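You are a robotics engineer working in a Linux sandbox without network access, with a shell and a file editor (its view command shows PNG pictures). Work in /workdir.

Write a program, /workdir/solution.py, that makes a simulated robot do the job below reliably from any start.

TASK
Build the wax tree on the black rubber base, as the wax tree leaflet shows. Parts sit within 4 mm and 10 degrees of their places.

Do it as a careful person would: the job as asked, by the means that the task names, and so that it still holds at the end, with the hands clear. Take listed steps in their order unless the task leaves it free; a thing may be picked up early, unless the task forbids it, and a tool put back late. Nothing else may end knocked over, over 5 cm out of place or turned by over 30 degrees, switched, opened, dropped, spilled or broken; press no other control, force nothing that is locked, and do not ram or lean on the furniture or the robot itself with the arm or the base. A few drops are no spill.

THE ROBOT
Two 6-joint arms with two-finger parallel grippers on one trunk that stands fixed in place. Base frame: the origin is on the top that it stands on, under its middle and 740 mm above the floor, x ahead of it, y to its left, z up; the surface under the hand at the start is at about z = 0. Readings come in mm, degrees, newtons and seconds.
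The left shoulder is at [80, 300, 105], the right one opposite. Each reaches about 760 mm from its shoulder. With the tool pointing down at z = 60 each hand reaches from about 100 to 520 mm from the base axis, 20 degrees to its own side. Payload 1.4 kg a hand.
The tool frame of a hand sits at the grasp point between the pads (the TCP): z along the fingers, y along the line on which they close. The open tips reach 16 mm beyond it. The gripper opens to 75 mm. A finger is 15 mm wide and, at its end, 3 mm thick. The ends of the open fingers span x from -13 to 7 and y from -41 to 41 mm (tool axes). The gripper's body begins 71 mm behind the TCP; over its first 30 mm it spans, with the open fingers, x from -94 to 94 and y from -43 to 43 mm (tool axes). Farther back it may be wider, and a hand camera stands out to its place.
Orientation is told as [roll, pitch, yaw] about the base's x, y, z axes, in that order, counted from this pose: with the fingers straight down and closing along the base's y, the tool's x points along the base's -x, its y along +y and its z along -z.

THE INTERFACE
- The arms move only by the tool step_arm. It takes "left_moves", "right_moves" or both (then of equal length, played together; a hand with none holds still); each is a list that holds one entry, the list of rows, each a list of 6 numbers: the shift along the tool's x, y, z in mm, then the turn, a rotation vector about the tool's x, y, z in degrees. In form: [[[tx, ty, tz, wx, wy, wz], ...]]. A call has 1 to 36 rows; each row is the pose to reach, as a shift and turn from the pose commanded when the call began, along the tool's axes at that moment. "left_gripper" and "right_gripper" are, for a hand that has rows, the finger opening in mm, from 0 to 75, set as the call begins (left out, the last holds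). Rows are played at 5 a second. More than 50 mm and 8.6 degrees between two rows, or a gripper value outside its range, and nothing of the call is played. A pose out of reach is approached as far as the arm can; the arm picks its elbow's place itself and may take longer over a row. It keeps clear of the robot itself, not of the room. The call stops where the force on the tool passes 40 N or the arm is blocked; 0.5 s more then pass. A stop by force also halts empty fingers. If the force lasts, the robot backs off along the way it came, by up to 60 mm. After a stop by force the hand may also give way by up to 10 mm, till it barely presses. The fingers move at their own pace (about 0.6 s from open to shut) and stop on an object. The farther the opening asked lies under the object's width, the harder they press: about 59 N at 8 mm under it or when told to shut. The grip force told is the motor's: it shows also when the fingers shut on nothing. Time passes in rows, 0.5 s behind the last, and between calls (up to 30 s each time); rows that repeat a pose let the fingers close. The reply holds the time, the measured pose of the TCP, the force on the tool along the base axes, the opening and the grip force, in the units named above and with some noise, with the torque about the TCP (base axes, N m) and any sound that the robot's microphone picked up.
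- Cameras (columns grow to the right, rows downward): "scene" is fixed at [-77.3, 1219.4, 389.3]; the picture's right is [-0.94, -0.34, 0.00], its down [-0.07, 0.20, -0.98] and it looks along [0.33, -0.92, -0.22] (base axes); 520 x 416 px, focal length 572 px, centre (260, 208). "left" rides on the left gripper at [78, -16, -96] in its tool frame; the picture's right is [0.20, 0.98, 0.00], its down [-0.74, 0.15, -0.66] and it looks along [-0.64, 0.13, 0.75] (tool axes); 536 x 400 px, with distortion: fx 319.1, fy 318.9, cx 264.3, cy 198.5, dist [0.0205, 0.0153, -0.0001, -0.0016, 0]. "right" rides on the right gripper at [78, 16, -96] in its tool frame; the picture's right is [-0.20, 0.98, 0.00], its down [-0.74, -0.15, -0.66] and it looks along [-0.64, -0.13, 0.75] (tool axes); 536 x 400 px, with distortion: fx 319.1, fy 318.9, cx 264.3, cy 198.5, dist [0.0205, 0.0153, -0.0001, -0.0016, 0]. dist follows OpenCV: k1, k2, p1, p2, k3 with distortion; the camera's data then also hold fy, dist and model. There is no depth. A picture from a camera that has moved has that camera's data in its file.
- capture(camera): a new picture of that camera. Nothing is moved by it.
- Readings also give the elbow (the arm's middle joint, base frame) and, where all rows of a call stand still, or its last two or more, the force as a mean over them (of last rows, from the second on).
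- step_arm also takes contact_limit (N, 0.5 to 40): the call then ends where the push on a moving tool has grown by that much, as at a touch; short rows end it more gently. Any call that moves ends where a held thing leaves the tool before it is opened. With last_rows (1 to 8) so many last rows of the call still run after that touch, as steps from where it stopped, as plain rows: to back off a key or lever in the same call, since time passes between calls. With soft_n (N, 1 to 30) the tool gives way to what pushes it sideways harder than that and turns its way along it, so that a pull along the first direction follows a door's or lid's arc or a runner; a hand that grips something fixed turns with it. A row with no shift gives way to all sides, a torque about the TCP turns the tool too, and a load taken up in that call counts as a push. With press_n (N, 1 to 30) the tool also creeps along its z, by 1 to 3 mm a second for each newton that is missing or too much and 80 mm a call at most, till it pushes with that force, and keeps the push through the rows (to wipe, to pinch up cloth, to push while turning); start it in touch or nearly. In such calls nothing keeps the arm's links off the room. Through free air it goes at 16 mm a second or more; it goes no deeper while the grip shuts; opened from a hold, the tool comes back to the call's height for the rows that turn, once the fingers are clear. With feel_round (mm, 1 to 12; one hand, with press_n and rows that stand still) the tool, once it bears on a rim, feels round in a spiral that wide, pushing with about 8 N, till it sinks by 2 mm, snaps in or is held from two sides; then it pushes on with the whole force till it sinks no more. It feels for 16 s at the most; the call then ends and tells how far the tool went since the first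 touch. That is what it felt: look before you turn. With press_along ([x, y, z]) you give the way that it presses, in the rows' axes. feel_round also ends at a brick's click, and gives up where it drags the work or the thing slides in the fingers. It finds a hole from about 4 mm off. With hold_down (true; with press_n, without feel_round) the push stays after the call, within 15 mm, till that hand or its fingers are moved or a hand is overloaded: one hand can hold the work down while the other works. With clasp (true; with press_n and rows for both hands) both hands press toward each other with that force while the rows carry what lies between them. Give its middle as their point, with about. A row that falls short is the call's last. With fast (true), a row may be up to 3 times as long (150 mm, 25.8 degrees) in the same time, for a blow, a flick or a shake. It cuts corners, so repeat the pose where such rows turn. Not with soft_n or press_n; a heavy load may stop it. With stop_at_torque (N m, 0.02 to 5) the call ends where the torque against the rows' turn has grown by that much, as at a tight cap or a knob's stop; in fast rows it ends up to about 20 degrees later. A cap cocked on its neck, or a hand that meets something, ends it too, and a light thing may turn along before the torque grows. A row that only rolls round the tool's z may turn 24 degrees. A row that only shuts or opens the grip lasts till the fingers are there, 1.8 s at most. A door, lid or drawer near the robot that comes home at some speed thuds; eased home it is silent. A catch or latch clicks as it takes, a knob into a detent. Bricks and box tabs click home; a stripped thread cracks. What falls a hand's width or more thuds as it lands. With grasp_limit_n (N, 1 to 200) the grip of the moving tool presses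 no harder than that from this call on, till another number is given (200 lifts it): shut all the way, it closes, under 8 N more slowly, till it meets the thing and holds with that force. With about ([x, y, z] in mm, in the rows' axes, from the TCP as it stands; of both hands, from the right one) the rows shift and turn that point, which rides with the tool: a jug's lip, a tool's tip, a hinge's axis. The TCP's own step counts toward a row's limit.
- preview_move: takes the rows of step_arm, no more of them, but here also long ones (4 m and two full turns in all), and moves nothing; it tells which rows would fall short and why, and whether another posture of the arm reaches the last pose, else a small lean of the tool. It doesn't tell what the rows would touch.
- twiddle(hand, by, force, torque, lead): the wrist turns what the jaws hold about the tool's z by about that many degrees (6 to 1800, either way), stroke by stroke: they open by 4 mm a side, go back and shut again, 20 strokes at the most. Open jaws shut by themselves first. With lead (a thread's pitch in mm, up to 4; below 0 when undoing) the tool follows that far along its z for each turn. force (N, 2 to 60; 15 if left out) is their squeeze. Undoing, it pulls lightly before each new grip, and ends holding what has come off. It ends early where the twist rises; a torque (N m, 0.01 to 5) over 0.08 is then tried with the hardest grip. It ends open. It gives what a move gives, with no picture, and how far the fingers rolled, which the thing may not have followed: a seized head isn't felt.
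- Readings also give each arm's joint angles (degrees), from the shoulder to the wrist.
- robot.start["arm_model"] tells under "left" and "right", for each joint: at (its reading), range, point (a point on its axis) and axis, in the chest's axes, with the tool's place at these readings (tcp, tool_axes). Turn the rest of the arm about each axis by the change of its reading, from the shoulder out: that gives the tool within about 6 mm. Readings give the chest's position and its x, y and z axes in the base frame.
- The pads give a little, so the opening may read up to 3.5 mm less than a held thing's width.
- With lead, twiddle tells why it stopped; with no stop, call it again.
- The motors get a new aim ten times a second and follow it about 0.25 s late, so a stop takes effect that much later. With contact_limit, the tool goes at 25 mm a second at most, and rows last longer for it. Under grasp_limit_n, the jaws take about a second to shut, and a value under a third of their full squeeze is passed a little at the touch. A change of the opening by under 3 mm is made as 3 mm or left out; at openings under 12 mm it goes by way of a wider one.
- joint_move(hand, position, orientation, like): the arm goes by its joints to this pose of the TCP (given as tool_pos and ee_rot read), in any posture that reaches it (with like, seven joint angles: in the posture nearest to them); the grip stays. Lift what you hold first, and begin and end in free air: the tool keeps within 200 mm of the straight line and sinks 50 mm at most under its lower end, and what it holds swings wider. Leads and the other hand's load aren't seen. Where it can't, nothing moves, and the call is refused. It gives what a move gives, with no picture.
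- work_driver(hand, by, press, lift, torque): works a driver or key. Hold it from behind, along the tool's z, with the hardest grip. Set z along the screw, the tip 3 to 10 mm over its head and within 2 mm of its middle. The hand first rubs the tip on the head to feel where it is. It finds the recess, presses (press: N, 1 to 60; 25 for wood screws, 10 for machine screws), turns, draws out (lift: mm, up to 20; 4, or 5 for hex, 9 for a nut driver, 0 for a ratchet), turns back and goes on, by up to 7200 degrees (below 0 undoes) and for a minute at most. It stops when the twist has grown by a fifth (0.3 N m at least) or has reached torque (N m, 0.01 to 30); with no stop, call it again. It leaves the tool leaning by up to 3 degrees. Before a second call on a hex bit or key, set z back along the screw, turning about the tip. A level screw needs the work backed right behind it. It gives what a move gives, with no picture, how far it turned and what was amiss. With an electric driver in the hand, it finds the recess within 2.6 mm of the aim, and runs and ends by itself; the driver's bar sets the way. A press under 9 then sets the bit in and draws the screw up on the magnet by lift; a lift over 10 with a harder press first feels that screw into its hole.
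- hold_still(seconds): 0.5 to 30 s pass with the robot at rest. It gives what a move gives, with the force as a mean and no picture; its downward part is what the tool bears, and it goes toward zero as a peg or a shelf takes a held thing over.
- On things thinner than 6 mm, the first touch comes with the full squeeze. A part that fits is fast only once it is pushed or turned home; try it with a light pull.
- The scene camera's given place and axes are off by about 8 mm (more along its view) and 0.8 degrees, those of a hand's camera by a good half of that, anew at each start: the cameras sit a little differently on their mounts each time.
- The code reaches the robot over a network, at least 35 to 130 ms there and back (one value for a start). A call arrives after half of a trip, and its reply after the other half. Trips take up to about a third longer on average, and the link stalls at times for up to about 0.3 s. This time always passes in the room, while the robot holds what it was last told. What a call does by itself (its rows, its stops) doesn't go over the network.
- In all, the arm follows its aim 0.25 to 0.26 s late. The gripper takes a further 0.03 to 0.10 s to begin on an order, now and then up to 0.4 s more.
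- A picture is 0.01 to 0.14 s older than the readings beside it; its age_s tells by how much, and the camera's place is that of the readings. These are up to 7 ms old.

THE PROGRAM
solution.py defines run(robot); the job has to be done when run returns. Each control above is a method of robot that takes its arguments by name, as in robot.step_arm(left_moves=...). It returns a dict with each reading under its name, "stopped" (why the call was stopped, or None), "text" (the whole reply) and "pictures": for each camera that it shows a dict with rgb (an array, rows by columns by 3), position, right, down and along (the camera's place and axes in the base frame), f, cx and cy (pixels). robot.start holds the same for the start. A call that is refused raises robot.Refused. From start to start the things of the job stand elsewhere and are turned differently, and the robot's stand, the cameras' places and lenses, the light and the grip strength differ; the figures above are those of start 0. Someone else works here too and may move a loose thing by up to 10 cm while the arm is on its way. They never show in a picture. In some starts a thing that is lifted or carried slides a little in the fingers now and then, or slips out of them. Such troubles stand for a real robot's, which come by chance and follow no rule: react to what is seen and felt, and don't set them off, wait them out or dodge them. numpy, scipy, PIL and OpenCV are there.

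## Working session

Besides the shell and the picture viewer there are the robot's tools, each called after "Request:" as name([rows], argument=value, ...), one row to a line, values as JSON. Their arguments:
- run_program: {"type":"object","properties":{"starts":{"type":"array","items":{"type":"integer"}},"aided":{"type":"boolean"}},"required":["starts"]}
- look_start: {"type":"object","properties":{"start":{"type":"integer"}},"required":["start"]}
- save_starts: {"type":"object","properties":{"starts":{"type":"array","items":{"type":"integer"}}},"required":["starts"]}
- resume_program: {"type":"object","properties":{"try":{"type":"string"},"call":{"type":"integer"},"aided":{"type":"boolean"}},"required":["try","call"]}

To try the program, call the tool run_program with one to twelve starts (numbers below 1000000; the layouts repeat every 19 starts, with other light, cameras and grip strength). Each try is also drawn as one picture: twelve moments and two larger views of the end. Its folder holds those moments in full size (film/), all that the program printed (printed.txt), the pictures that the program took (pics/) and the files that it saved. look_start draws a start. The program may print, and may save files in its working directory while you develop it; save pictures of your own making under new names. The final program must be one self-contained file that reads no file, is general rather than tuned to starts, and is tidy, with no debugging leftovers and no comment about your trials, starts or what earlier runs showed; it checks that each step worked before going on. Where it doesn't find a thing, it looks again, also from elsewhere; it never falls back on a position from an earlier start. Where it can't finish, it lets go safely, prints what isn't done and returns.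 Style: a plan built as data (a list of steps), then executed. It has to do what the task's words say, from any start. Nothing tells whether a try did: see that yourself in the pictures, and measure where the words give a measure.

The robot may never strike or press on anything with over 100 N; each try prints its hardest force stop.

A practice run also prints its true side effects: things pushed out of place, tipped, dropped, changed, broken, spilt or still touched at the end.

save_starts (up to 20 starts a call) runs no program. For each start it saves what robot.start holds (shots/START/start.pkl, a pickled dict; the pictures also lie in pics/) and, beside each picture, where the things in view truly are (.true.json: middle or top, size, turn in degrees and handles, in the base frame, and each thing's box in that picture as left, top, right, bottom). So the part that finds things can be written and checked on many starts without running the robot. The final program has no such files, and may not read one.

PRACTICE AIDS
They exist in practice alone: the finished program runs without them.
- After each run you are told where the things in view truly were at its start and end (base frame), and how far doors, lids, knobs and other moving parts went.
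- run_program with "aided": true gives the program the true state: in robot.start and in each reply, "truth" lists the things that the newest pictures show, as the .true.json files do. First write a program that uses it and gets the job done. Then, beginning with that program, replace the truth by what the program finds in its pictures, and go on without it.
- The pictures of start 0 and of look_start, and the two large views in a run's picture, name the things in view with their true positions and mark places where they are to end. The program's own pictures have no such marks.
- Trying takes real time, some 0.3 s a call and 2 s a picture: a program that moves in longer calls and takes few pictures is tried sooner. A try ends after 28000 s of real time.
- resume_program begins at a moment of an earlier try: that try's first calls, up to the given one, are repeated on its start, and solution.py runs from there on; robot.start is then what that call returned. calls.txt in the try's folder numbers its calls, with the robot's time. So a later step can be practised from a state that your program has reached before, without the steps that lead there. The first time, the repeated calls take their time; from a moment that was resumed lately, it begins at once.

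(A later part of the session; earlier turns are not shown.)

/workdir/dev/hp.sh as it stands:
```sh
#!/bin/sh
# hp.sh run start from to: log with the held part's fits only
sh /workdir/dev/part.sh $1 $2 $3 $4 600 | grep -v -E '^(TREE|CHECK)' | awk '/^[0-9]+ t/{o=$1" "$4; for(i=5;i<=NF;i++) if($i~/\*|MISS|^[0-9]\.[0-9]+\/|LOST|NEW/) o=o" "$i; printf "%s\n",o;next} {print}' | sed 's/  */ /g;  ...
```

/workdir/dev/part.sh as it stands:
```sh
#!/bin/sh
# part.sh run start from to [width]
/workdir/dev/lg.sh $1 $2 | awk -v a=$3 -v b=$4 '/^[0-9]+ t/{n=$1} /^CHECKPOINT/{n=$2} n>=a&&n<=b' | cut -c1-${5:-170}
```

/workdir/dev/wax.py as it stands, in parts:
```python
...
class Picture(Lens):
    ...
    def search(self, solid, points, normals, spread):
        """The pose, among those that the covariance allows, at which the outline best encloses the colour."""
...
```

```bash
cd /workdir; sh dev/hp.sh 41 62 565 650 170 | grep -v -E '^ error' | sed 's/ on \[.*//' | head -130
```

```text
565 l  [-0.59 -0.1 -0.17 -0.11 0.25 0.06]
choose cost 10 1.1 s
PICK 565 left wheel(196.2,305.5,-0.0 y35 l0.0 e5 m0) width 19 tilt 20
 glide right [ 0. -28. 110. 84. 0. 0.] err [-0.08 0. 0.04 0.27 0.04 -0.18] [ 190. -298. 185.] F [-0.5 -0.5 -0.9]
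 glide left [ 9. -27. 127. 83. -19. 110.] err [-0.86 0.27 0.21 -0.32 0.09 -0.37] [199. 309. 106.] F [ 0.1 0.5 -0.7]
568 l
 glide left [ 9. -26. 135. 76. -19. 110.] err [-0.74 -0.29 0.13 0.05 -0.04 0.26] [196. 308. 74.] F [-0.1 -0.5 0.6]
570 l
 glide left [ 9. -25. 141. 69. -19. 110.] err [-0.65 0.49 0.1 -0.15 0.02 0.34] [197. 308. 44.] F [-0.4 0.2 -0.6]
572 l
 nudge [0.72 0.81 0. 0. 0. 1.07] got [ 0.22 0.98 0.06 0.02 -0. 1. ]
574 l
 nudge [ 0.68 -0.28 0. 0. 0. 0. ] got [-0.19 -0.19 -0.01 0.06 0.02 -0.01]
576 l
 nudge [0.65 0. 0. 0. 0. 0.21] got [-0.03 0. 0.01 -0.06 -0. 0.21]
578 l
 nudge [ 0.69 0. 0. 0. 0. -0.12] got [ 0.11 0.19 -0.02 0.01 -0.01 -0.3 ]
580 l
 nudge [ 0.67 -0.25 0. 0. 0. 0.2 ] got [ 0.21 0.1 0. -0.02 0.05 0.18]
582 l
 nudge [ 0.64 -0.38 0. 0. 0. 0. ] got [ 0.49 -0.58 -0.03 0.07 0.01 0.11]
584 l
 grip (0,) 18.0 27.5
586 l wh*0.97/256/0
 glide left [ 9. -26. 129. 82. -19. 112.] err [-0.49 0.23 0.39 -0.3 -0.07 -0.3 ] [196. 309. 95.] F [0. 1.1 0.2]
588 l wh*0.99/248/0
in hand [ 0.2 -0.06 0.49 -0.62 0.42 -1.13]
 glide left [-50. 28. 57. 74. -6. 11.] err [-0.64 -0.11 0.1 -0.38 -0.02 0.13] [318. -25. 179.] F [ 2.1 -0.9 1.4]
590 l wh*0.98/253/0  [-4.89 4.67 52.55 0.51 -0.13 -0.92]
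 glide right [ 40. -47. 136. 36. 0. 0.] err [ 0.58 -0.18 -0.04 -0.76 -0.98 0.72] [ 236. -150. 165.] F [-0.2 -0.6 0.2]
592 l wh*0.99/253/0  [-4.83 4.66 52.55 0.56 -0.08 -0.93]
593 r wh*0.96/83/1  [-4.87 4.64 52.5 0.56 -0.05 -0.95]
 glide left [-50. 23. 72. 62. -6. 11.] err [-0.74 -0. -0. 0.23 0.2 0.14] [318. -23. 145.] F [ 0.6 -0.4 -0.4]
595 l wh*0.99/226/0  [-3.23 3.48 19.1 -1.05 0.49 -0.8 ]
596 r wh*0.98/89/1  [-3.26 3.46 19.07 -1.02 0.5 -0.8 ]
 nudge [ 0. 0.58 -0. -0.2 1.23 0. ] got [-0.11 1.15 -0.04 -0.06 1.19 -0. ]
RESPIN 598 ring [-7.67 2.24 -0.86]
598 l wh*0.96/218/1 0.92/36/376  [-0.48 1.21 11.04 -0.74 -1.02 -0.52]
599 r wh*0.98/82/1  [-0.49 1.21 10.99 -0.73 -1. -0.5 ]
 nudge [ 0. -0.56 0. -0.11 0. 1. ] got [-0.2 -0.71 -0.37 0.21 -0.07 1.3 ]
601 l wh*0.98/228/0  [-1.35 0.2 18.17 -1.84 -0.74 -1.92]
602 r wh*0.98/86/4  [-1.23 0.36 18.29 -1.82 -0.71 -1.92]
 nudge [ 0. 0.46 -0. -0. 0.76 -1.83] got [-0.21 0.78 -0.07 0.06 0.78 -1.92]
604 l wh*0.96/222/1  [-1.56 1.69 12.73 -1.08 -1.37 -0.02]
605 r wh*0.96/79/1  [-1.75 1.42 12.42 -1.05 -1.36 -0.02]
 nudge [ 0. -0.36 0. 0. 0.51 0.34] got [-0.44 -0.29 0. -0.02 0.71 0.6 ]
607 l wh*0.96/225/1  [-1.91 1.25 14.9 -1.86 -1.78 -0.8 ]
608 r wh*0.98/83/1  [-1.87 1.3 14.94 -1.84 -1.77 -0.79]
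 nudge [ 0. -0. 0. 0. 0.72 -0.48] got [-0.23 -0. -0.04 0.06 0.5 -0.5 ]
610 l wh*0.98/221/0  [-2.4 1.88 15.07 -1.98 -2.01 -0.41]
611 r wh*0.98/85/0  [-2.46 1.81 14.98 -1.97 -2.01 -0.4 ]
 nudge [0. 0. 0. 0. 0.8 0. ] got [-0.29 0. -0.01 0.02 0.68 0.01]
613 l wh*0.98/225/0  [-2.18 1.63 15.08 -2.38 -2.56 -0.45]
614 r wh*0.98/86/0  [-2.19 1.61 15.05 -2.37 -2.55 -0.45]
 nudge [0. 0. 0. 0. 0.71 0. ] got [-0.22 0.02 -0.05 0.03 0.63 -0.01]
616 l wh*0.98/226/0  [-1.54 1.15 15.21 -2.75 -3.08 -0.43]
617 r wh*0.98/83/1  [-1.55 1.14 15.19 -2.74 -3.08 -0.43]
 nudge [0.25 0. 0. 0. 0. 0. ] got [ 0.01 -0.01 -0.01 0.01 -0.03 0. ]
619 l wh*0.99/222/0  [-1.51 1.17 15.28 -2.75 -3.08 -0.42]
620 r wh*0.98/83/1  [-1.54 1.12 15.2 -2.74 -3.07 -0.42]
 nudge [0.25 0. 0. 0. 0. 0. ] got [0. 0. 0. 0. 0. 0.]
622 l wh*0.96/226/0  [-1.55 1.15 15.19 -2.75 -3.08 -0.42]
623 r wh*0.98/83/0  [-1.54 1.15 15.19 -2.74 -3.08 -0.41]
 nudge [0.25 0. 0. 0. 0. 0. ] got [-0.01 0.01 0. -0. -0. -0.01]
625 l wh*0.97/227/0  [-1.58 1.15 15.19 -2.75 -3.08 -0.41]
626 r wh*0.98/83/0  [-1.58 1.17 15.2 -2.75 -3.08 -0.41]
 nudge [0.25 0. 0. 0. 0. 0. ] got [ 0.01 -0.02 -0. 0.01 0. 0. ]
628 l wh*0.98/222/0  [-1.54 1.24 15.3 -2.75 -3.08 -0.41]
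629 r wh*0.98/83/1  [-1.58 1.17 15.21 -2.75 -3.08 -0.41]
 nudge [0.25 0. 0. 0. 0. 0. ] got [ 0.01 0.01 0.01 -0. 0. 0.01]
631 l wh*0.98/225/0  [-1.59 1.14 15.17 -2.75 -3.08 -0.41]
632 r wh*0.98/83/0  [-1.57 1.17 15.19 -2.74 -3.07 -0.41]
 nudge [0.25 0. 0. 0. 0. 0. ] got [-0.01 0.01 -0.01 -0.01 -0. -0. ]
634 l wh*0.98/221/0  [-1.57 1.2 15.27 -2.75 -3.08 -0.41]
635 r wh*0.98/83/1  [-1.59 1.16 15.21 -2.75 -3.07 -0.41]
 nudge [0.25 0. 0. 0. 0. 0. ] got [0. 0. 0. 0. 0. 0.]
637 l wh*0.98/222/0  [-1.59 1.17 15.23 -2.75 -3.08 -0.41]
638 r wh*0.98/83/1  [-1.59 1.17 15.21 -2.75 -3.08 -0.41]
 nudge [ 0. 0.11 -0. 0. 0.51 0. ] got [-0.25 0.01 0. -0. 0.51 0.02]
640 l wh*1.00/221/0  [-1.38 0.96 15.27 -3.03 -3.45 -0.44]
641 r wh*0.98/85/0  [-1.36 1. 15.31 -3.02 -3.45 -0.44]
 nudge [0.22 0.14 0. 0. 0. 0. ] got [ 0.01 0.15 -0. 0.01 -0.01 -0.04]
643 l wh*0.98/218/0  [-1.36 1.01 14.21 -2.9 -3.55 -0.43]
644 r wh*0.98/86/1  [-1.36 1.01 14.19 -2.89 -3.54 -0.43]
 nudge [0.22 0. 0. 0. 0. 0. ] got [-0.03 0.01 -0.01 -0.01 0.02 -0. ]
646 l wh*0.98/218/0  [-1.43 1.05 14.18 -2.91 -3.56 -0.44]
647 r wh*0.98/86/1  [-1.42 1.06 14.17 -2.9 -3.56 -0.44]
Trying again: the left hand does not come to rest at its goal.
 grip (0,) 18.0 27.1
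 glide left [-52. 27. 55. 74. -1. 11.] err [-0.19 -0.61 0.54 0.1 -0.08 0.1 ] [315. -24. 187.] F [-1.3 3.1 -1.9]
```

```bash
cd /workdir; sh dev/hp.sh 41 62 0 800 200 | awk '/^[0-9]+ [lr]/{n=$1} /glide left|goes on|!!.*stopped|Trying/{print n, $0}' | cut -c1-150 | head -90; sed -n 105,116p runs/041_start62/calls.txt | cut -c1-250
```

```text
4  glide left [-2. 8. 96. 81. 2. 20.] err [ 0.19 -0.06 0.51 0.16 -0.24 -0.39] [299. 312. 129.] F [-0.8 -0.6 -0.4]
6  glide left [ 7. 9. 81. 79. 0. 0.] err [-0.21 0.13 -0.26 -0.11 0.21 0.3 ] [358. 336. 178.] F [-0.3 -0.8 -0.9]
8  glide left [ 6. 9. 83. 65. -11. 25.] err [ 0.28 0.19 0.21 -0.27 -0.04 -0.27] [414. 324. 173.] F [-0.5 0.5 -0.8]
10  glide left [ 5. 5. 99. 79. -3. -41.] err [-0.05 0.15 -0.11 0.02 0.1 0.39] [301. 283. 130.] F [ 0.7 0.8 -0.8]
12  glide left [-13. -18. 120. 83. 1. 17.] err [-0.13 0.06 -0.12 0.13 -0. -0.3 ] [181. 290. 130.] F [ 0.6 0.8 -0.4]
14  glide left [-44. -18. 120. 83. -1. -17.] err [ 0.18 0.3 -0.4 -0.06 0.08 0.7 ] [135. 205. 130.] F [ 0.9 -1.2 1. ]
16  glide left [-40. -5. 108. 71. -7. 48.] err [-0.25 0.1 0.11 0.04 0.02 -0.34] [244. 156. 126.] F [-0.1 0.2 -0.1]
18  glide left [-50. 8. 94. 68. 0. 0.] err [-0.13 -0.34 0.66 -0.31 -0.07 0.14] [246. 74. 125.] F [-1.2 0.6 -0.1]
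20  glide left [ 0. -28. 110. 84. 0. 0.] err [-0.09 0.17 -0.09 0.17 0.49 0.6 ] [193. 304. 186.] F [-0.1 -1.1 0.9]
39  glide left [-25. 8. 85. 62. 0. 0.] err [ 0.32 -0.11 -0.08 0.03 -0.19 -0.21] [379. 156. 175.] F [-0.3 -0.4 0.4]
41  glide left [-10. 22. 67. 66. 0. 0.] err [ 0.05 -0.03 0.26 0.07 0.12 0.09] [464. 234. 173.] F [1.2 0. 0.1]
61  glide left [ -8. 14. 77. 74. -20. 52.] err [ 0.01 0.22 0.16 -0.05 0.11 -0.22] [404. 227. 173.] F [ 0.5 -0.4 -0.4]
87  glide left [-15. -12. 119. 71. 24. -88.] err [ 0.28 -0.12 0.27 -0.29 -0.05 0.44] [273. 277. 106.] F [ 0.5 0.5 -0.6]
90 Trying again: the wheel is not where it should be.
92  glide left [-18. -18. 118. 73. 7. -47.] err [ 0.29 -0.2 0.17 -0.07 0.16 0.01] [222. 239. 127.] F [-0.7 -0.5 0. ]
94  glide left [-1. 19. 87. 47. 4. -8.] err [ 0.09 -0.07 0.18 -0.29 0.04 -0.04] [474. 297. 105.] F [-0.2 -0.4 0.1]
96  glide left [-1. 20. 94. 39. 4. -8.] err [-0.04 0.31 -0.38 0.31 0.02 0.02] [474. 297. 73.] F [ 0.5 -0.1 0.8]
98  glide left [-1. 21. 99. 33. 4. -8.] err [-0.1 0.11 -0.19 0.27 0.02 -0.05] [474. 296. 45.] F [-0.2 -1. 0.3]
108  !! 109 step_arm {'stopped': 'stopped in row 8 (left hand): the held thing left the tool; the commanded pose is now the measured one', 'stopped in
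108  !! 109 ["left joints allow a turn about the tool's z of: [130.0, -110.0]", 'stopped in row 8 (left hand): the held thing left the tool; the comma
108  glide left [-1. 19. 90. 44. 4. -7.] err [-0.06 -0.09 0.18 0.26 0.04 -0.03] [472. 296. 95.] F [0.4 0. 0.3]
108 Trying again: the left arm was stopped: stopped in row 8 (left hand): the held thing left the tool; the commanded pose is now the measured one.
113  glide left [ 7. 22. 77. 72. -4. 24.] err [-0.1 -0.15 -0.18 0.08 0.07 -0.3 ] [410. 352. 129.] F [-0.9 1. -0.3]
115  glide left [ -2. 20. 86. 48. 6. -14.] err [ 0.1 0.29 0.1 -0.37 -0.13 0.24] [479. 297. 104.] F [ 0.1 -0.7 -0.4]
117  glide left [ -2. 21. 92. 40. 6. -14.] err [ 0.2 0.46 -0.62 0.59 -0.22 -0.16] [479. 296. 73.] F [-0.5 0.4 -0.5]
119  glide left [ -2. 22. 97. 34. 6. -14.] err [ 0.37 0.01 0.23 0.01 -0.24 -0.05] [477. 297. 43.] F [-0.5 -0.1 0.6]
129  glide left [ -2. 20. 87. 46. 6. -15.] err [-0.03 0.11 0.11 -0.05 0.02 -0.09] [479. 295. 96.] F [ 0.1 -0.3 -0.4]
131  glide left [-49. 19. 80. 54. -9. 15.] err [ 0.04 0.05 -0.09 0.12 -0.02 -0.14] [323. -21. 136.] F [ 0.5 -0.3 0.5]
136  glide left [-49. 18. 90. 43. -9. 15.] err [-0.1 0.73 -0.48 0.36 0.17 0.15] [323. -22. 97.] F [ 2.1 -2.3 1.4]
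155  glide left [-49. 20. 79. 55. -9. 16.] err [ 0.03 0.13 -0.14 0.02 -0.08 0.11] [323. -22. 132.] F [0.1 0.3 0.7]
158  glide left [ 0. -28. 110. 84. 0. 0.] err [-0.19 0.18 -0.35 0.3 -0.09 -0.1 ] [191. 302. 187.] F [-0.1 0.1 0.8]
201  glide left [-38. -33. 122. 50. 0. 0.] err [ 0.15 0.26 -0.18 -0.41 -0.26 -0.81] [240. 156. 169.] F [ 0. 0. -0.5]
223  glide left [ 0. -28. 110. 84. 0. 0.] err [-0.59 0.2 -0.22 -0.08 -0.1 0.4 ] [193. 302. 186.] F [-1.1 -1.1 -0.7]
248  !! 250 step_arm {'stopped': 'stopped in row 4 (right hand): the held thing left the tool; the commanded pose is now the measured one', 'stopped i
248  !! 250 ["right joints allow a turn about the tool's z of: [210.0, -30.0]", 'stopped in row 4 (right hand): the held thing left the tool; the comm
248 Trying again: the right arm was stopped: stopped in row 4 (right hand): the held thing left the tool; the commanded pose is now the measured one.
287 Trying again: the right arm fell short.
296 Trying again: the right arm fell short.
329  glide left [-83. 28. 78. 71. -2. 32.] err [-0.75 -0.63 0.59 -0.15 -0.05 0.26] [112. -54. 81.] F [ 0.3 1.3 -0.2]
332  glide left [-83. 28. 84. 63. -2. 32.] err [-0.7 -0.03 0.13 0.29 0.03 0.05] [113. -54. 50.] F [ 1. -1.2 0.1]
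334  glide left [-84. 30. 89. 57. -2. 32.] err [-0.67 -0.42 0.61 0.09 -0.13 -0.06] [113. -53. 22.] F [0.1 0.3 0. ]
342  glide left [-85. 27. 80. 68. 0. 33.] err [-0.18 -0.39 0.01 -0.08 0.01 0.2 ] [114. -57. 76.] F [0.2 0.6 0.5]
344  glide left [-45. 15. 89. 73. 0. 56.] err [-0.87 0.19 -0.41 0.11 0.6 0.22] [305. 100. 120.] F [ 0.3 -1.5 0.6]
344  glide left [ -6. 3. 115. 60. 0. 79.] err [-0.98 0.12 -0.15 0.08 0.06 -0.15] [329. 315. 66.] F [-1.1 0.1 -0.5]
348  glide left [ -5. 7. 121. 50. 0. 79.] err [-0.81 0.11 -0.3 0.53 0.08 -0.19] [327. 316. 23.] F [ 0.1 0.2 -0.8]
348  glide left [ -6. 3. 112. 63. 0. 78.] err [-0.58 0.08 -0.26 -0.34 0.01 -0.09] [331. 314. 79.] F [-0.9 0.3 -0.1]
353  glide left [ -6. 2. 111. 64. -0. 78.] err [-0.57 -0.09 0.2 -0.27 -0.05 0.27] [328. 313. 83.] F [-1. 0.7 0.2]
355  glide left [ -6. 4. 117. 56. -1. 78.] err [-0.71 0.13 -0.31 0.4 -0.03 -0.03] [327. 312. 51.] F [-0.1 -0.4 0.2]
357  glide left [ -6. 7. 122. 49. -1. 78.] err [-0.89 -0.14 0.01 0.41 0.02 -0.26] [326. 312. 22.] F [-0.2 -0.5 0.7]
367  glide left [ -7. 3. 113. 62. -0. 78.] err [-0.23 0.3 -0.59 0.05 -0.05 0.03] [330. 312. 74.] F [ 0.1 1.4 -0.3]
369  glide left [ -5. -7. 118. 65. -1. -56.] err [-0.62 -0.02 -0.01 0.23 -0.02 0.3 ] [267. 242. 93.] F [-1.2 0.3 -0.3]
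369  glide left [ -5. -2. 120. 61. -2. -70.] err [-0.64 0.27 0.07 0.11 0.05 0.48] [282. 235. 63.] F [-0.1 0.2 -0.1]
372  glide left [ -5. 2. 127. 50. -2. -70.] err [-0.53 0.27 -0.27 0.23 0. -0.17] [284. 234. 22.] F [-0.1 0.7 0.1]
372  glide left [ -6. -2. 118. 64. -2. -70.] err [-0.3 0. -0.24 -0.09 -0.08 -0.04] [286. 233. 78.] F [0. 0.7 0.2]
377  glide left [ 13. 21. 110. 77. -33. -42.] err [-0.87 0.38 -0.65 0.55 0.35 -0.05] [286. 237. 81.] F [ 0.3 0.6 -0.4]
379  glide left [ 13. 24. 113. 71. -32. -43.] err [-0.46 0.03 -0.35 -0.17 0.19 0.11] [286. 237. 49.] F [-1.4 -0.5 -0.8]
381  glide left [ 13. 27. 116. 64. -32. -43.] err [-0.32 -0.38 -0.33 1.3 -0.26 0.32] [284. 236. 26.] F [-1.9 0.8 5. ]
396  glide left [ 12. 21. 110. 78. -32. -41.] err [-0.48 0.17 -0.36 0.28 -0.03 -0.13] [284. 236. 81.] F [0.5 0.2 0. ]
398  glide left [-14. -3. 109. 50. -27. -10.] err [-0.6 -0.05 -0.93 -0.49 0.09 0.3 ] [327. 150. 138.] F [1. 0.1 1.3]
398  glide left [-40. 3. 109. 22. -21. 22.] err [-0.69 0.14 0.32 -0.77 0.03 0.02] [341. -0. 124.] F [-0.4 0.5 -0.6]
404  glide left [-40. 5. 117. 11. -22. 20.] err [-0.63 0.12 0.03 -0.66 -0.1 -0.01] [346. -4. 91.] F [-0.1 -0.2 -0.6]
432  glide left [-42. 4. 108. 22. -18. 21.] err [ 0.05 -0.4 0.32 0.25 -0.07 0.07] [344. 1. 129.] F [-0.6 1.3 -0.6]
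435  glide left [ 0. -28. 110. 84. 0. 0.] err [-0.61 0.19 0.14 -0.21 -0.11 -0.01] [193. 302. 185.] F [-0.2 -1. -0.9]
452  glide left [ -8. 14. 77. 74. -20. 52.] err [-0.63 -0.02 -0.46 -0.03 0.11 -0.05] [405. 224. 178.] F [-0.9 0.2 -0.5]
490  glide left [-19. 6. 91. 61. -34. 54.] err [-0.63 0.15 -0.04 -0.04 0.06 0.36] [366. 128. 171.] F [-1.3 0.3 -0.7]
518  glide left [ 0. -28. 110. 84. 0. 0.] err [-0.42 0.1 -0.05 -0.02 -0.11 0.28] [192. 303. 186.] F [-0.3 0.2 -1.1]
534  glide left [-19. 6. 91. 61. -34. 54.] err [-0.82 0.03 -0.38 -0.15 0.26 -0.24] [367. 127. 173.] F [-0.8 0.6 0.2]
565  glide left [ 9. -27. 127. 83. -19. 110.] err [-0.86 0.27 0.21 -0.32 0.09 -0.37] [199. 309. 106.] F [ 0.1 0.5 -0.7]
568  glide left [ 9. -26. 135. 76. -19. 110.] err [-0.74 -0.29 0.13 0.05 -0.04 0.26] [196. 308. 74.] F [-0.1 -0.5 0.6]
570  glide left [ 9. -25. 141. 69. -19. 110.] err [-0.65 0.49 0.1 -0.15 0.02 0.34] [197. 308. 44.] F [-0.4 0.2 -0.6]
586  glide left [ 9. -26. 129. 82. -19. 112.] err [-0.49 0.23 0.39 -0.3 -0.07 -0.3 ] [196. 309. 95.] F [0. 1.1 0.2]
588  glide left [-50. 28. 57. 74. -6. 11.] err [-0.64 -0.11 0.1 -0.38 -0.02 0.13] [318. -25. 179.] F [ 2.1 -0.9 1.4]
593  glide left [-50. 23. 72. 62. -6. 11.] err [-0.74 -0. -0. 0.23 0.2 0.14] [318. -23. 145.] F [ 0.6 -0.4 -0.4]
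647 Trying again: the left hand does not come to rest at its goal.
647  glide left [-52. 27. 55. 74. -1. 11.] err [-0.19 -0.61 0.54 0.1 -0.08 0.1 ] [315. -24. 187.] F [-1.3 3.1 -1.9]
651  glide left [-50. 27. 57. 73. -6. 11.] err [-0.33 -0.01 0.16 -0.12 0.1 0.2 ] [321. -23. 181.] F [-0.8 2.3 -0.5]
658  glide left [-50. 23. 72. 61. -6. 11.] err [-0.47 0.12 -0.26 0.2 0.26 0.16] [321. -22. 146.] F [-0.8 0.7 -0.6]
748 Trying again: the left hand does not come to rest at its goal.
748  glide left [-52. 27. 56. 74. -0. 10.] err [-0.04 0.06 -0.58 0.45 -0.1 0.08] [318. -26. 190.] F [1.2 0.3 0.9]
753  glide left [-50. 27. 57. 73. -5. 11.] err [-0.38 -0.25 -0.23 -0.09 0.19 0.2 ] [322. -24. 184.] F [ 0. 0.2 -0.9]
759  glide left [-50. 23. 72. 61. -6. 11.] err [-0.55 0.28 -0.36 0.2 -0.05 0.01] [320. -24. 145.] F [-0.3 0.4 -0.4]
105 155.2 s step_arm
106 155.3 s capture
107 157.3 s step_arm
108 157.3 s capture
109 159.4 s step_arm
110 160.2 s joint_move
111 161.1 s step_arm
112 161.2 s capture
113 162.1 s capture
114 165.6 s step_arm
115 165.7 s capture
116 172.3 s step_arm
```

```bash
cd /workdir/dev; cat > t8.py <<'E'
import re,sys,numpy as np,glob
np.set_printoptions(precision=2,suppress=True,linewidth=200)
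for f in sorted(glob.glob('../runs/0[2-4]*/printed.txt')):
    seg={'left':[],'right':[]};last={};ev=[]
    for l in open(f):
        m=re.search(r'glide (\w+) \[.*?\] err \[(.*?)\]',l)
        if m: e=np.array(m[2].split(),float);seg[m[1]].append(e)
        m=re.search(r'Trying again: the (\w+) arm (was stopped|fell short)',l)
        if m:
            o='left' if m[1]=='right' else 'right';ev.append((o,len(seg[o]),m[2]))
    for o,i,w in ev[:1]:
        if i and len(seg[o])-i>12: print(f[8:20],o,w,'last',seg[o][i-1],'before',np.median(seg[o][:i],0),'after',np.median(seg[o][i:i+25],0))
E
python3 t8.py; grep -c "out of reach" ../runs/0[2-4]*/printed.txt | grep -v ':0'
```

```text
022_start10/ right fell short last [ 0.03 -0.27 -0.1   0.23 -0.18 -0.42] before [-0.04  0.22 -0.11 -0.01  0.07 -0.01] after [-0.08  0.17 -0.24  0.06  0.07 -0.02]
024_start22/ left was stopped last [ 0.04  0.04 -0.13  0.   -0.07 -0.  ] before [-0.02  0.04  0.03 -0.01  0.01  0.03] after [ 0.01  0.04 -0.12  0.08  0.02 -0.02]
024_start25/ right was stopped last [-0.06 -0.13  0.23 -0.16  0.17 -0.3 ] before [-0.02 -0.05 -0.01  0.08  0.08 -0.04] after [ 0.01 -0.02  0.11  0.01  0.22 -0.18]
025_start29/ right fell short last [-0.31  0.12  0.09 -0.01  0.37 -0.1 ] before [ 0.02  0.02  0.    0.    0.   -0.01] after [-0.01 -0.03  0.06 -0.02  0.    0.  ]
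029_start40/ right was stopped last [-0.16  0.04  0.53 -0.33 -0.35 -0.11] before [ 0.01 -0.02 -0.01 -0.02  0.02  0.02] after [ 0.36  0.01  0.31 -0.06 -0.29  0.63]
030_start46/ right was stopped last [ 0.17  0.05 -0.41  0.1  -0.12  0.12] before [ 0.05  0.01 -0.1  -0.03 -0.1   0.04] after [ 0.01 -0.07 -0.06 -0.02 -0.08  0.07]
030_start47/ right was stopped last [-0.53  0.05  0.15  0.06  0.09 -0.21] before [-0.12  0.1  -0.01 -0.03 -0.14 -0.08] after [-0.44 -0.09  0.05 -0.1   0.02  0.14]
030_start53/ left fell short last [-0.21  0.12 -0.09 -0.11  0.18 -0.3 ] before [-0.05  0.08 -0.07  0.02  0.01 -0.03] after [ 0.01 -0.09 -0.02  0.14  0.01  0.08]
041_start56/ left was stopped last [-0.04  0.04  0.05  0.16  0.16 -0.2 ] before [ 0.03  0.02  0.04 -0.01  0.    0.05] after [ 0.    0.12 -0.1   0.22 -0.05 -0.05]
041_start62/ right was stopped last [-0.2  -0.36  0.08  0.37 -0.6  -0.  ] before [-0.05 -0.04  0.08  0.05 -0.1   0.03] after [-0.06  0.1  -0.02 -0.12 -0.01 -0.01]
041_start63/ right was stopped last [ 0.19  0.   -0.42  0.42 -0.01 -0.01] before [ 0.02 -0.07  0.    0.05 -0.01  0.  ] after [ 0.19  0.02 -0.24  0.18 -0.01  0.05]
041_start64/ right was stopped last [-0.25 -0.07 -0.08  0.19 -0.13 -0.31] before [-0.01 -0.03 -0.02  0.01  0.   -0.03] after [-0.09  0.18 -0.1  -0.01 -0.12  0.01]
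041_start66/ right was stopped last [-0.    0.02  0.18  0.1   0.   -0.  ] before [-0.1   0.03 -0.01  0.03  0.01 -0.02] after [ 0.15 -0.08  0.08 -0.04 -0.03  0.15]
../runs/024_start25/printed.txt:3
../runs/030_start53/printed.txt:18
../runs/041_start62/printed.txt:38
```

```bash
cd /workdir; sh dev/hp.sh 41 62 1310 1530 190 | grep -v -E '^ error|out of reach' | sed 's/ on \[.*//; s/ F \[.*//' | awk '!/^ nudge/ && !/^[0-9]+ [lr]$/' | head -170
```

```text
1310 l crMISS crMISS cr*0.88/16/1  [ 5.36 -0.45 20.73 1.61 -3. -0.67]
Trying again: the right hand does not come to rest at its goal.
1311 l cr*0.88/16/1 crMISS crMISS
 grip (0,) 5.8 27.9
 glide right [ 54. 15. 75. 82. -33. 89.] err [-0.35 -0.48 0.7 -0.59 -0.26 1.09] [308. -51. 181.]
1314 r cr*0.97/36/0
 glide right [ 0. -28. 110. 84. 0. 0.] err [-0.58 -2.57 1.65 -0.62 0.11 1.49] [ 186. -298. 183.]
 glide left [-38. 13. 66. 78. -11. 25.] err [-0.26 -0.27 0.19 0.36 -0.05 0.42] [325. 74. 223.]
 glide left [ 0. -28. 110. 84. 0. 0.] err [-0.71 0.1 0.06 0.07 0.1 -0.11] [193. 302. 186.]
 glide right [ 53. 18. 72. 84. -29. 86.] err [-0.42 0.02 -0.67 0.3 -1.22 1.25] [309. -48. 171.]
1320 r cr*0.95/44/0  [ 5.2 2.4 53.76 0.28 -1.09 -1.07]
 glide left [-18. -0. 104. 48. -49. 54.] err [-0.4 0.24 -0.54 0.26 0.04 -0.04] [349. 97. 169.]
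1322 r cr*0.97/38/0  [ 5.24 2.37 53.74 0.24 -1.15 -1. ]
1323 l crMISS crMISS cr*0.90/20/4  [ 4.53 2.46 54.14 0.25 -1.15 -1.03]
 glide right [ 52. 15. 85. 73. -29. 86.] err [-0.21 0.03 -0.47 0.22 -0.86 1.06] [308. -49. 134.]
1325 r cr*0.95/42/1  [ 3.48 1.92 17.55 1.94 -0.84 -1.22]
1326 l crMISS crMISS cr*0.73/15/3  [ 3.45 1.92 17.57 1.95 -0.79 -1.22]
1328 r cr*0.83/42/1  [ 5.47 0.6 11.93 0.63 -0.74 -0.88]
1329 l crMISS crMISS cr*0.85/13/2  [ 5.48 0.6 11.92 0.63 -0.73 -0.9 ]
1331 r cr*0.90/42/0  [ 5.9 0.07 14.23 1.06 -0.16 -1.13]
1332 l crMISS crMISS cr*0.79/14/2  [ 5.71 0.1 14.35 1.06 -0.17 -1.13]
1334 r 0.92/208/74 cr*0.91/37/1  [ 7.4 -0.26 7.76 0.25 0.89 1.83]
1335 l crMISS crMISS cr*0.83/12/2  [ 7.09 -0.23 7.96 0.25 0.97 1.82]
1337 r cr*1.00/44/2  [ 4.6 0.52 17.07 2.25 1.92 1.08]
1338 l crMISS crMISS cr*0.73/22/1  [ 5.14 0.49 16.7 2.26 1.95 1.07]
Trying again: the right hand does not come to rest at its goal.
1339 l cr*0.88/16/0 crMISS crMISS
 grip (0,) 5.8 27.8
 glide right [ 51. 17. 72. 84. -27. 87.] err [-0.16 -0.51 0.27 -0.17 -0.2 0.99] [308. -51. 180.]
1342 r cr*1.00/42/0
 glide right [ 0. -28. 110. 84. 0. 0.] err [-0.32 -2.38 1.47 0.1 -0.09 1.6 ] [ 183. -297. 184.]
 glide left [-38. 13. 66. 78. -11. 25.] err [-0.13 -0.28 0.67 -0.24 -0.21 0.32] [326. 73. 222.]
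 glide left [ 0. -28. 110. 84. 0. 0.] err [-0.82 0.11 0. 0. 0.07 -0.21] [193. 302. 186.]
 glide right [ 73. -13. 125. 64. 11. -75.] err [ 0.03 1.04 0.28 -1.95 -1.43 1.3 ] [ 128. -102. 70.]
1348 r cr*0.89/38/2
 glide right [ 74. -11. 133. 53. 11. -75.] err [-0.29 0.87 0.21 -1.49 -1.34 0.71] [ 127. -106. 30.]
 grip ((9.1),) 9.4 0.1
 grip ((17.8),) 17.3 0.1
 glide right [ 73. -13. 123. 65. 10. -74.] err [-0.19 0. 0.33 -1.51 -0.8 0.89] [ 131. -102. 83.]
choose cost 11 0.0 s
PICK 1353 right crescent(129.9,-108.7,0.4 y149 l18.3 e19 m0) width 6 tilt 30
 glide right [ 73. -13. 121. 68. 11. -74.] err [ 0.11 0.01 0.3 -1.62 -1.35 1.12] [ 132. -101. 93.]
 glide right [ 73. -12. 127. 60. 11. -74.] err [ 0.04 0.25 0.3 -1.56 -1.3 0.76] [ 132. -102. 59.]
Trying again: the crescent is not in sight.
 glide right [ 73. -13. 118. 69. 9. -73.] err [-0.03 0.28 -0.12 -1.29 -0.98 1.1 ] [135. -98. 104.]
1360 r 0.82/55/0 NEW
 glide right [ 53. -13. 118. 68. 8. -72.] err [ 0.36 -0.7 0.8 -0.9 -0.92 1.5 ] [ 200. -138. 104.]
 glide right [ 60. -8. 112. 80. -3. -39.] err [ 0.08 -0.09 0.14 -0.8 -0.82 1.83] [ 176. -166. 126.]
1363 r crMISS LOST
choose cost 63 relay 7.0 s
PICK 1363 right crescent(127.5,-111.2,3.4 y-97 l93.6 e2 m0) width 23.445433184266875 tilt -108
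 glide right [ 51. -14. 120. 64. 10. 60.] err [ 0.06 -0.92 0.74 -1.72 -0.98 1.63] [140. -88. 117.]
 glide right [ 51. -12. 129. 65. 13. 75.] err [ 0.27 -0.21 0.36 -1.52 -0.67 2. ] [ 110. -106. 77.]
 glide right [ 52. -3. 129. 62. 12. 75.] err [-0.34 0.21 0.32 -1.94 -0.95 1.01] [ 115. -105. 43.]
 glide right [ 52. 1. 133. 55. 12. 74.] err [-0.51 0.24 -0.66 -0.6 -0.53 0.65] [ 114. -105. 19.]
 grip (0,) 0.0 21.9
 grip ((35.445433184266875),) 34.9 0.1
Trying again: the fingers did not close on the crescent.
 glide right [ 51. -1. 124. 66. 13. 72.] err [-0.35 -0.52 0.29 -1.23 -0.19 0.9 ] [120. -97. 64.]
1386 r 0.84/83/41
choose cost 64 relay 6.3 s
PICK 1386 right crescent(125.0,-108.8,2.8 y-95 l89.7 e3 m0) width 22.908219575103658 tilt -90
 glide right [ 49. -8. 121. 64. -1. 45.] err [-0.21 -0.4 0.04 -0.92 -0.82 1.33] [ 170. -129. 82.]
 glide right [ 69. -8. 121. 64. -1. 45.] err [-0.29 0.57 -0.49 -1.01 -0.82 0.94] [106. -99. 80.]
 glide right [ 68. -7. 128. 56. 0. 44.] err [-0.41 0.6 -0.54 -0.73 -1.26 0.84] [ 108. -100. 48.]
 glide right [ 68. -4. 132. 48. 1. 44.] err [-0.5 0.44 -0.55 -0.73 -1.22 0.53] [ 109. -100. 19.]
 grip (0,) 0.0 31.2
 grip ((34.90821957510366),) 34.9 0.0
Trying again: the fingers did not close on the crescent.
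 glide right [ 67. -6. 124. 58. 1. 45.] err [-0.09 0.59 -0.29 -0.94 -0.87 0.92] [112. -91. 60.]
1409 r crMISS 0.84/91/0 NEW
 glide right [ 64. -18. 118. 70. 0. 0.] err [ 0.53 -0.06 0.32 -0.58 -1.2 1.8 ] [ 132. -143. 123.]
1411 r crMISS LOST
 glide right [ 81. -32. 126. 77. -4. 23.] err [ 0.75 0.66 0.32 -0.65 -1.82 1.76] [ 69. -185. 121.]
1413 r 0.91/56/0 NEW
 glide right [ 73. -18. 118. 73. -7. 47.] err [ 0.23 0.51 0.05 -1.15 -1.54 1.57] [ 99. -125. 122.]
choose cost 48 7.6 s
PICK 1415 right crescent(101.3,-105.0,3.2 y-58 l86.4 e2 m0) width 23 tilt 68
Trying again: the right arm has no free way.
choose cost 63 relay 7.1 s
PICK 1417 right crescent(101.1,-105.2,3.7 y-58 l86.3 e2 m0) width 27.2997491663236 tilt -94
 glide right [ 51. -15. 120. 63. 9. 61.] err [ 0.1 -0.41 0.26 -1.01 -1.3 1.4 ] [144. -87. 116.]
 glide right [ 55. -19. 133. 66. 14. 84.] err [ 0.22 0.11 0.03 -1.37 -0.92 1.58] [ 90. -111. 82.]
 glide right [ 56. -17. 139. 57. 13. 84.] err [-0.32 0.15 -0.41 -0.95 -0.4 1.04] [ 90. -111. 51.]
 glide right [ 56. -15. 145. 48. 13. 84.] err [-0.19 0.29 -0.14 -1.31 -0.44 1. ] [ 90. -112. 19.]
 grip (0,) 20.5 26.7
1437 r 0.95/61/56 0.95/61/44 cr*0.95/61/35
 glide right [ 56. -20. 136. 60. 12. 85.] err [ 0.01 -0.28 0.36 -1.38 -0.51 1.49] [ 94. -107. 70.]
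1439 r cr*1.00/59/2
in hand [-2.47 2.62 -0.59 -7.62 -1.17 14.33]
Trying again: the crescent sits badly in the hand.
 grip (0,) 20.5 27.0
1442 r cr*1.00/59/0
 glide right [ 36. -21. 136. 59. 11. 86.] err [-0.24 -0.7 0.56 -1.23 -0.59 1.22] [ 163. -130. 70.]
 glide right [ 56. -20. 109. 60. 6. 43.] err [ 0.87 0.32 0.05 -0.14 -2.25 1.12] [159. -66. 184.]
 glide right [ 73. -1. 122. 66. -7. -46.] err [-0.7 0.77 -0.71 -0.15 -0.98 1.03] [ 164. -142. 62.]
1446 r cr*1.00/60/0
 glide right [ 73. 3. 129. 56. -7. -46.] err [-0.91 0.52 -0.5 -0.55 -0.85 0.48] [ 164. -143. 18.]
 grip ((23.8),) 23.4 0.0
 grip ((32.5),) 32.4 0.0
 glide right [ 72. -1. 120. 69. -8. -46.] err [-0.62 0.89 -0.43 -0.31 -0.39 0.73] [ 167. -141. 71.]
choose cost 49 8.5 s
PICK 1451 right crescent(137.8,-136.2,4.9 y75 l94.9 e4 m0) width 23 tilt 69
 glide right [ 50. -4. 113. 68. 4. -1.] err [-0.34 -0.37 -0.03 -0.88 -0.9 0.98] [ 185. -131. 101.]
 glide right [ 29. 2. 121. 71. 20. 41.] err [-0.55 -1.35 0.55 -0.4 0.32 0.94] [ 166. -144. 84.]
 glide right [ 31. 2. 127. 62. 17. 46.] err [-0.4 -1.25 0.53 -1.27 0.12 0.92] [ 168. -142. 51.]
 glide right [ 33. 4. 131. 55. 15. 48.] err [-0.5 -0.93 0.29 -1.11 0.13 1.2 ] [ 168. -140. 24.]
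 grip (0,) 20.5 26.6
1471 r cr*0.93/86/9~5
 glide right [ 33. -5. 125. 65. 13. 52.] err [-0.06 -0.71 0.54 -1.16 -0.09 1.08] [ 170. -139. 73.]
1473 r cr*0.98/89/1
in hand [ 4.89 1.6 1.25 3.83 -1.96 -0.17]
 glide right [ 37. -29. 133. 19. 14. -4.] err [ 0.31 -0.85 0.61 -1.14 -1.51 -0.14] [285. -86. 162.]
 glide right [ 37. -29. 138. 2. 17. -4.] err [-0.1 -0.8 0.01 -0.71 -1.83 -0.57] [303. -66. 177.]
1476 r cr*1.00/93/2  [-8.08 0.37 57.47 -0.13 1.58 -1.78]
 glide left [-54. -16. 112. 49. 21. -27.] err [-0.13 -0.03 0.65 -0.82 -0.21 0.39] [262. 91. 166.]
1478 r cr*1.00/87/1  [-8.11 0.28 57.47 0.09 1.58 -1.78]
1479 l cr*0.92/38/18  [-8.02 1.41 57.51 2.76 1.45 -1.33]
 glide right [ 37. -29. 151. -16. 17. -3.] err [-0.08 -0.16 0.21 -1. -1.25 -0.72] [301. -64. 135.]
1481 r cr*0.94/82/1  [-5.12 -1.76 17.71 -2.07 1.59 -0.95]
1482 l cr*0.86/35/4  [-5.11 -1.61 17.72 -1.83 1.59 -0.76]
1484 r cr*0.94/83/1  [-5.24 -1.15 14.65 -1.34 1.39 -0.81]
1485 l cr*0.75/36/5  [-5.25 -1.34 14.69 -1.12 1.39 -0.72]
1487 r cr*0.83/83/2  [-4.27 -2.06 15.98 -1.49 1.3 -0.37]
1488 l cr*0.82/38/3  [-4.26 -1.93 15.98 -1.31 1.3 -0.34]
1490 r cr*0.96/79/2  [-4.46 -0.46 12.12 -1.16 -0.63 -2.14]
1491 l  [-4.46 -0.46 12.13 -1.15 -0.63 -2.15]
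1493 r cr*0.95/83/1  [-5.17 -2.46 15.32 -2. -0.44 -2.11]
1494 l cr*0.86/37/3  [-5.16 -2.4 15.34 -1.86 -0.45 -2.12]
Trying again: the right hand does not come to rest at its goal.
1495 l cr*0.92/38/2
 grip (0,) 20.5 27.0
 glide right [ 36. -32. 143. -7. 15. -2.] err [ 0.05 -0.35 0.36 -0.4 -1.39 -0.07] [305. -66. 178.]
1498 r cr*1.00/91/0~6
 glide right [ 37. -31. 141. -2. 17. -4.] err [-0.03 -0.78 0.23 -0.16 -1.97 -0.63] [301. -67. 174.]
1500 r cr*1.00/85/0  [-8.64 0.87 55.72 -0.45 1.54 -1.99]
1501 r 1.00/60/139 cr*1.00/84/0  [-9.16 -0.21 56.86 -0.85 1.49 -1.91]
1502 l cr*0.95/44/6  [-8.88 1.67 57. 0.65 1.46 -1.81]
 glide right [ 37. -29. 152. -17. 17. -3.] err [ 0.21 -0.08 0.02 -1.06 -2.01 -0.55] [301. -63. 136.]
1504 r cr*0.96/82/3  [-4.77 -2.41 17.47 -1.97 1.74 -1.28]
1505 l cr*0.85/39/2  [-4.76 -2.23 17.49 -1.7 1.72 -1.16]
1507 r cr*0.91/80/3  [-3.65 -0.92 12.25 -0.53 -1.01 -2.93]
1508 l cr*0.65/37/6  [-3.78 -1.94 12.38 -0.32 -1.02 -2.98]
1510 r cr*0.96/73/3  [-7.23 -1.03 12.2 -0.38 1.91 -1.94]
1511 l  [-7.23 -1.03 12.21 -0.37 1.91 -1.94]
1513 r cr*0.96/78/2  [-5.45 -1.71 13.39 -0.71 1.8 -1.46]
1514 l cr*0.76/37/5  [-5.36 -0.62 13.29 -0.57 1.8 -1.33]
1516 r cr*0.96/83/4  [-5.37 -0.75 13.29 -0.62 1.78 -1.33]
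1517 l cr*0.75/32/6  [-5.36 -0.52 13.28 -0.53 1.78 -1.21]
Trying again: the right hand does not come to rest at its goal.
1518 l cr*0.69/32/6
 grip (0,) 20.5 26.0
 glide right [ 37. -32. 143. -5. 15. -4.] err [ 0.06 -0.34 0.23 0.22 -1.5 -0.07] [303. -67. 175.]
1521 r cr*0.99/86/0~6
 glide left [ 0. -28. 110. 84. 0. 0.] err [-0.5 -0.18 0.39 -0.3 -0.02 0.2 ] [193. 303. 185.]
 glide right [ 37. -30. 140. -1. 17. -4.] err [-0.16 -0.89 0.19 0.26 -1.85 -0.34] [300. -67. 174.]
1524 r cr*1.00/90/0  [-5.27 1.94 54.15 -0.05 1.04 -1.61]
 glide left [-54. -16. 112. 49. 21. -27.] err [-0.13 0.34 0.24 -0.52 -0.22 0.21] [262. 90. 166.]
1526 r 0.98/63/164 cr*1.00/91/0  [-5.48 0.98 55.12 -0.59 1.15 -1.71]
1527 l cr*0.98/41/10  [-5.36 2.89 55.25 1.44 1.04 -1.43]
 glide right [ 37. -29. 151. -16. 17. -3.] err [ 0.22 -0.28 0.26 -1.09 -1.61 -0.58] [301. -64. 136.]
1529 r cr*0.98/85/6  [-4.33 -1.39 17.4 -2.06 1.58 -1.12]
1530 l cr*0.79/38/4  [-4.34 -1.39 17.44 -1.91 1.6 -0.9 ]
```

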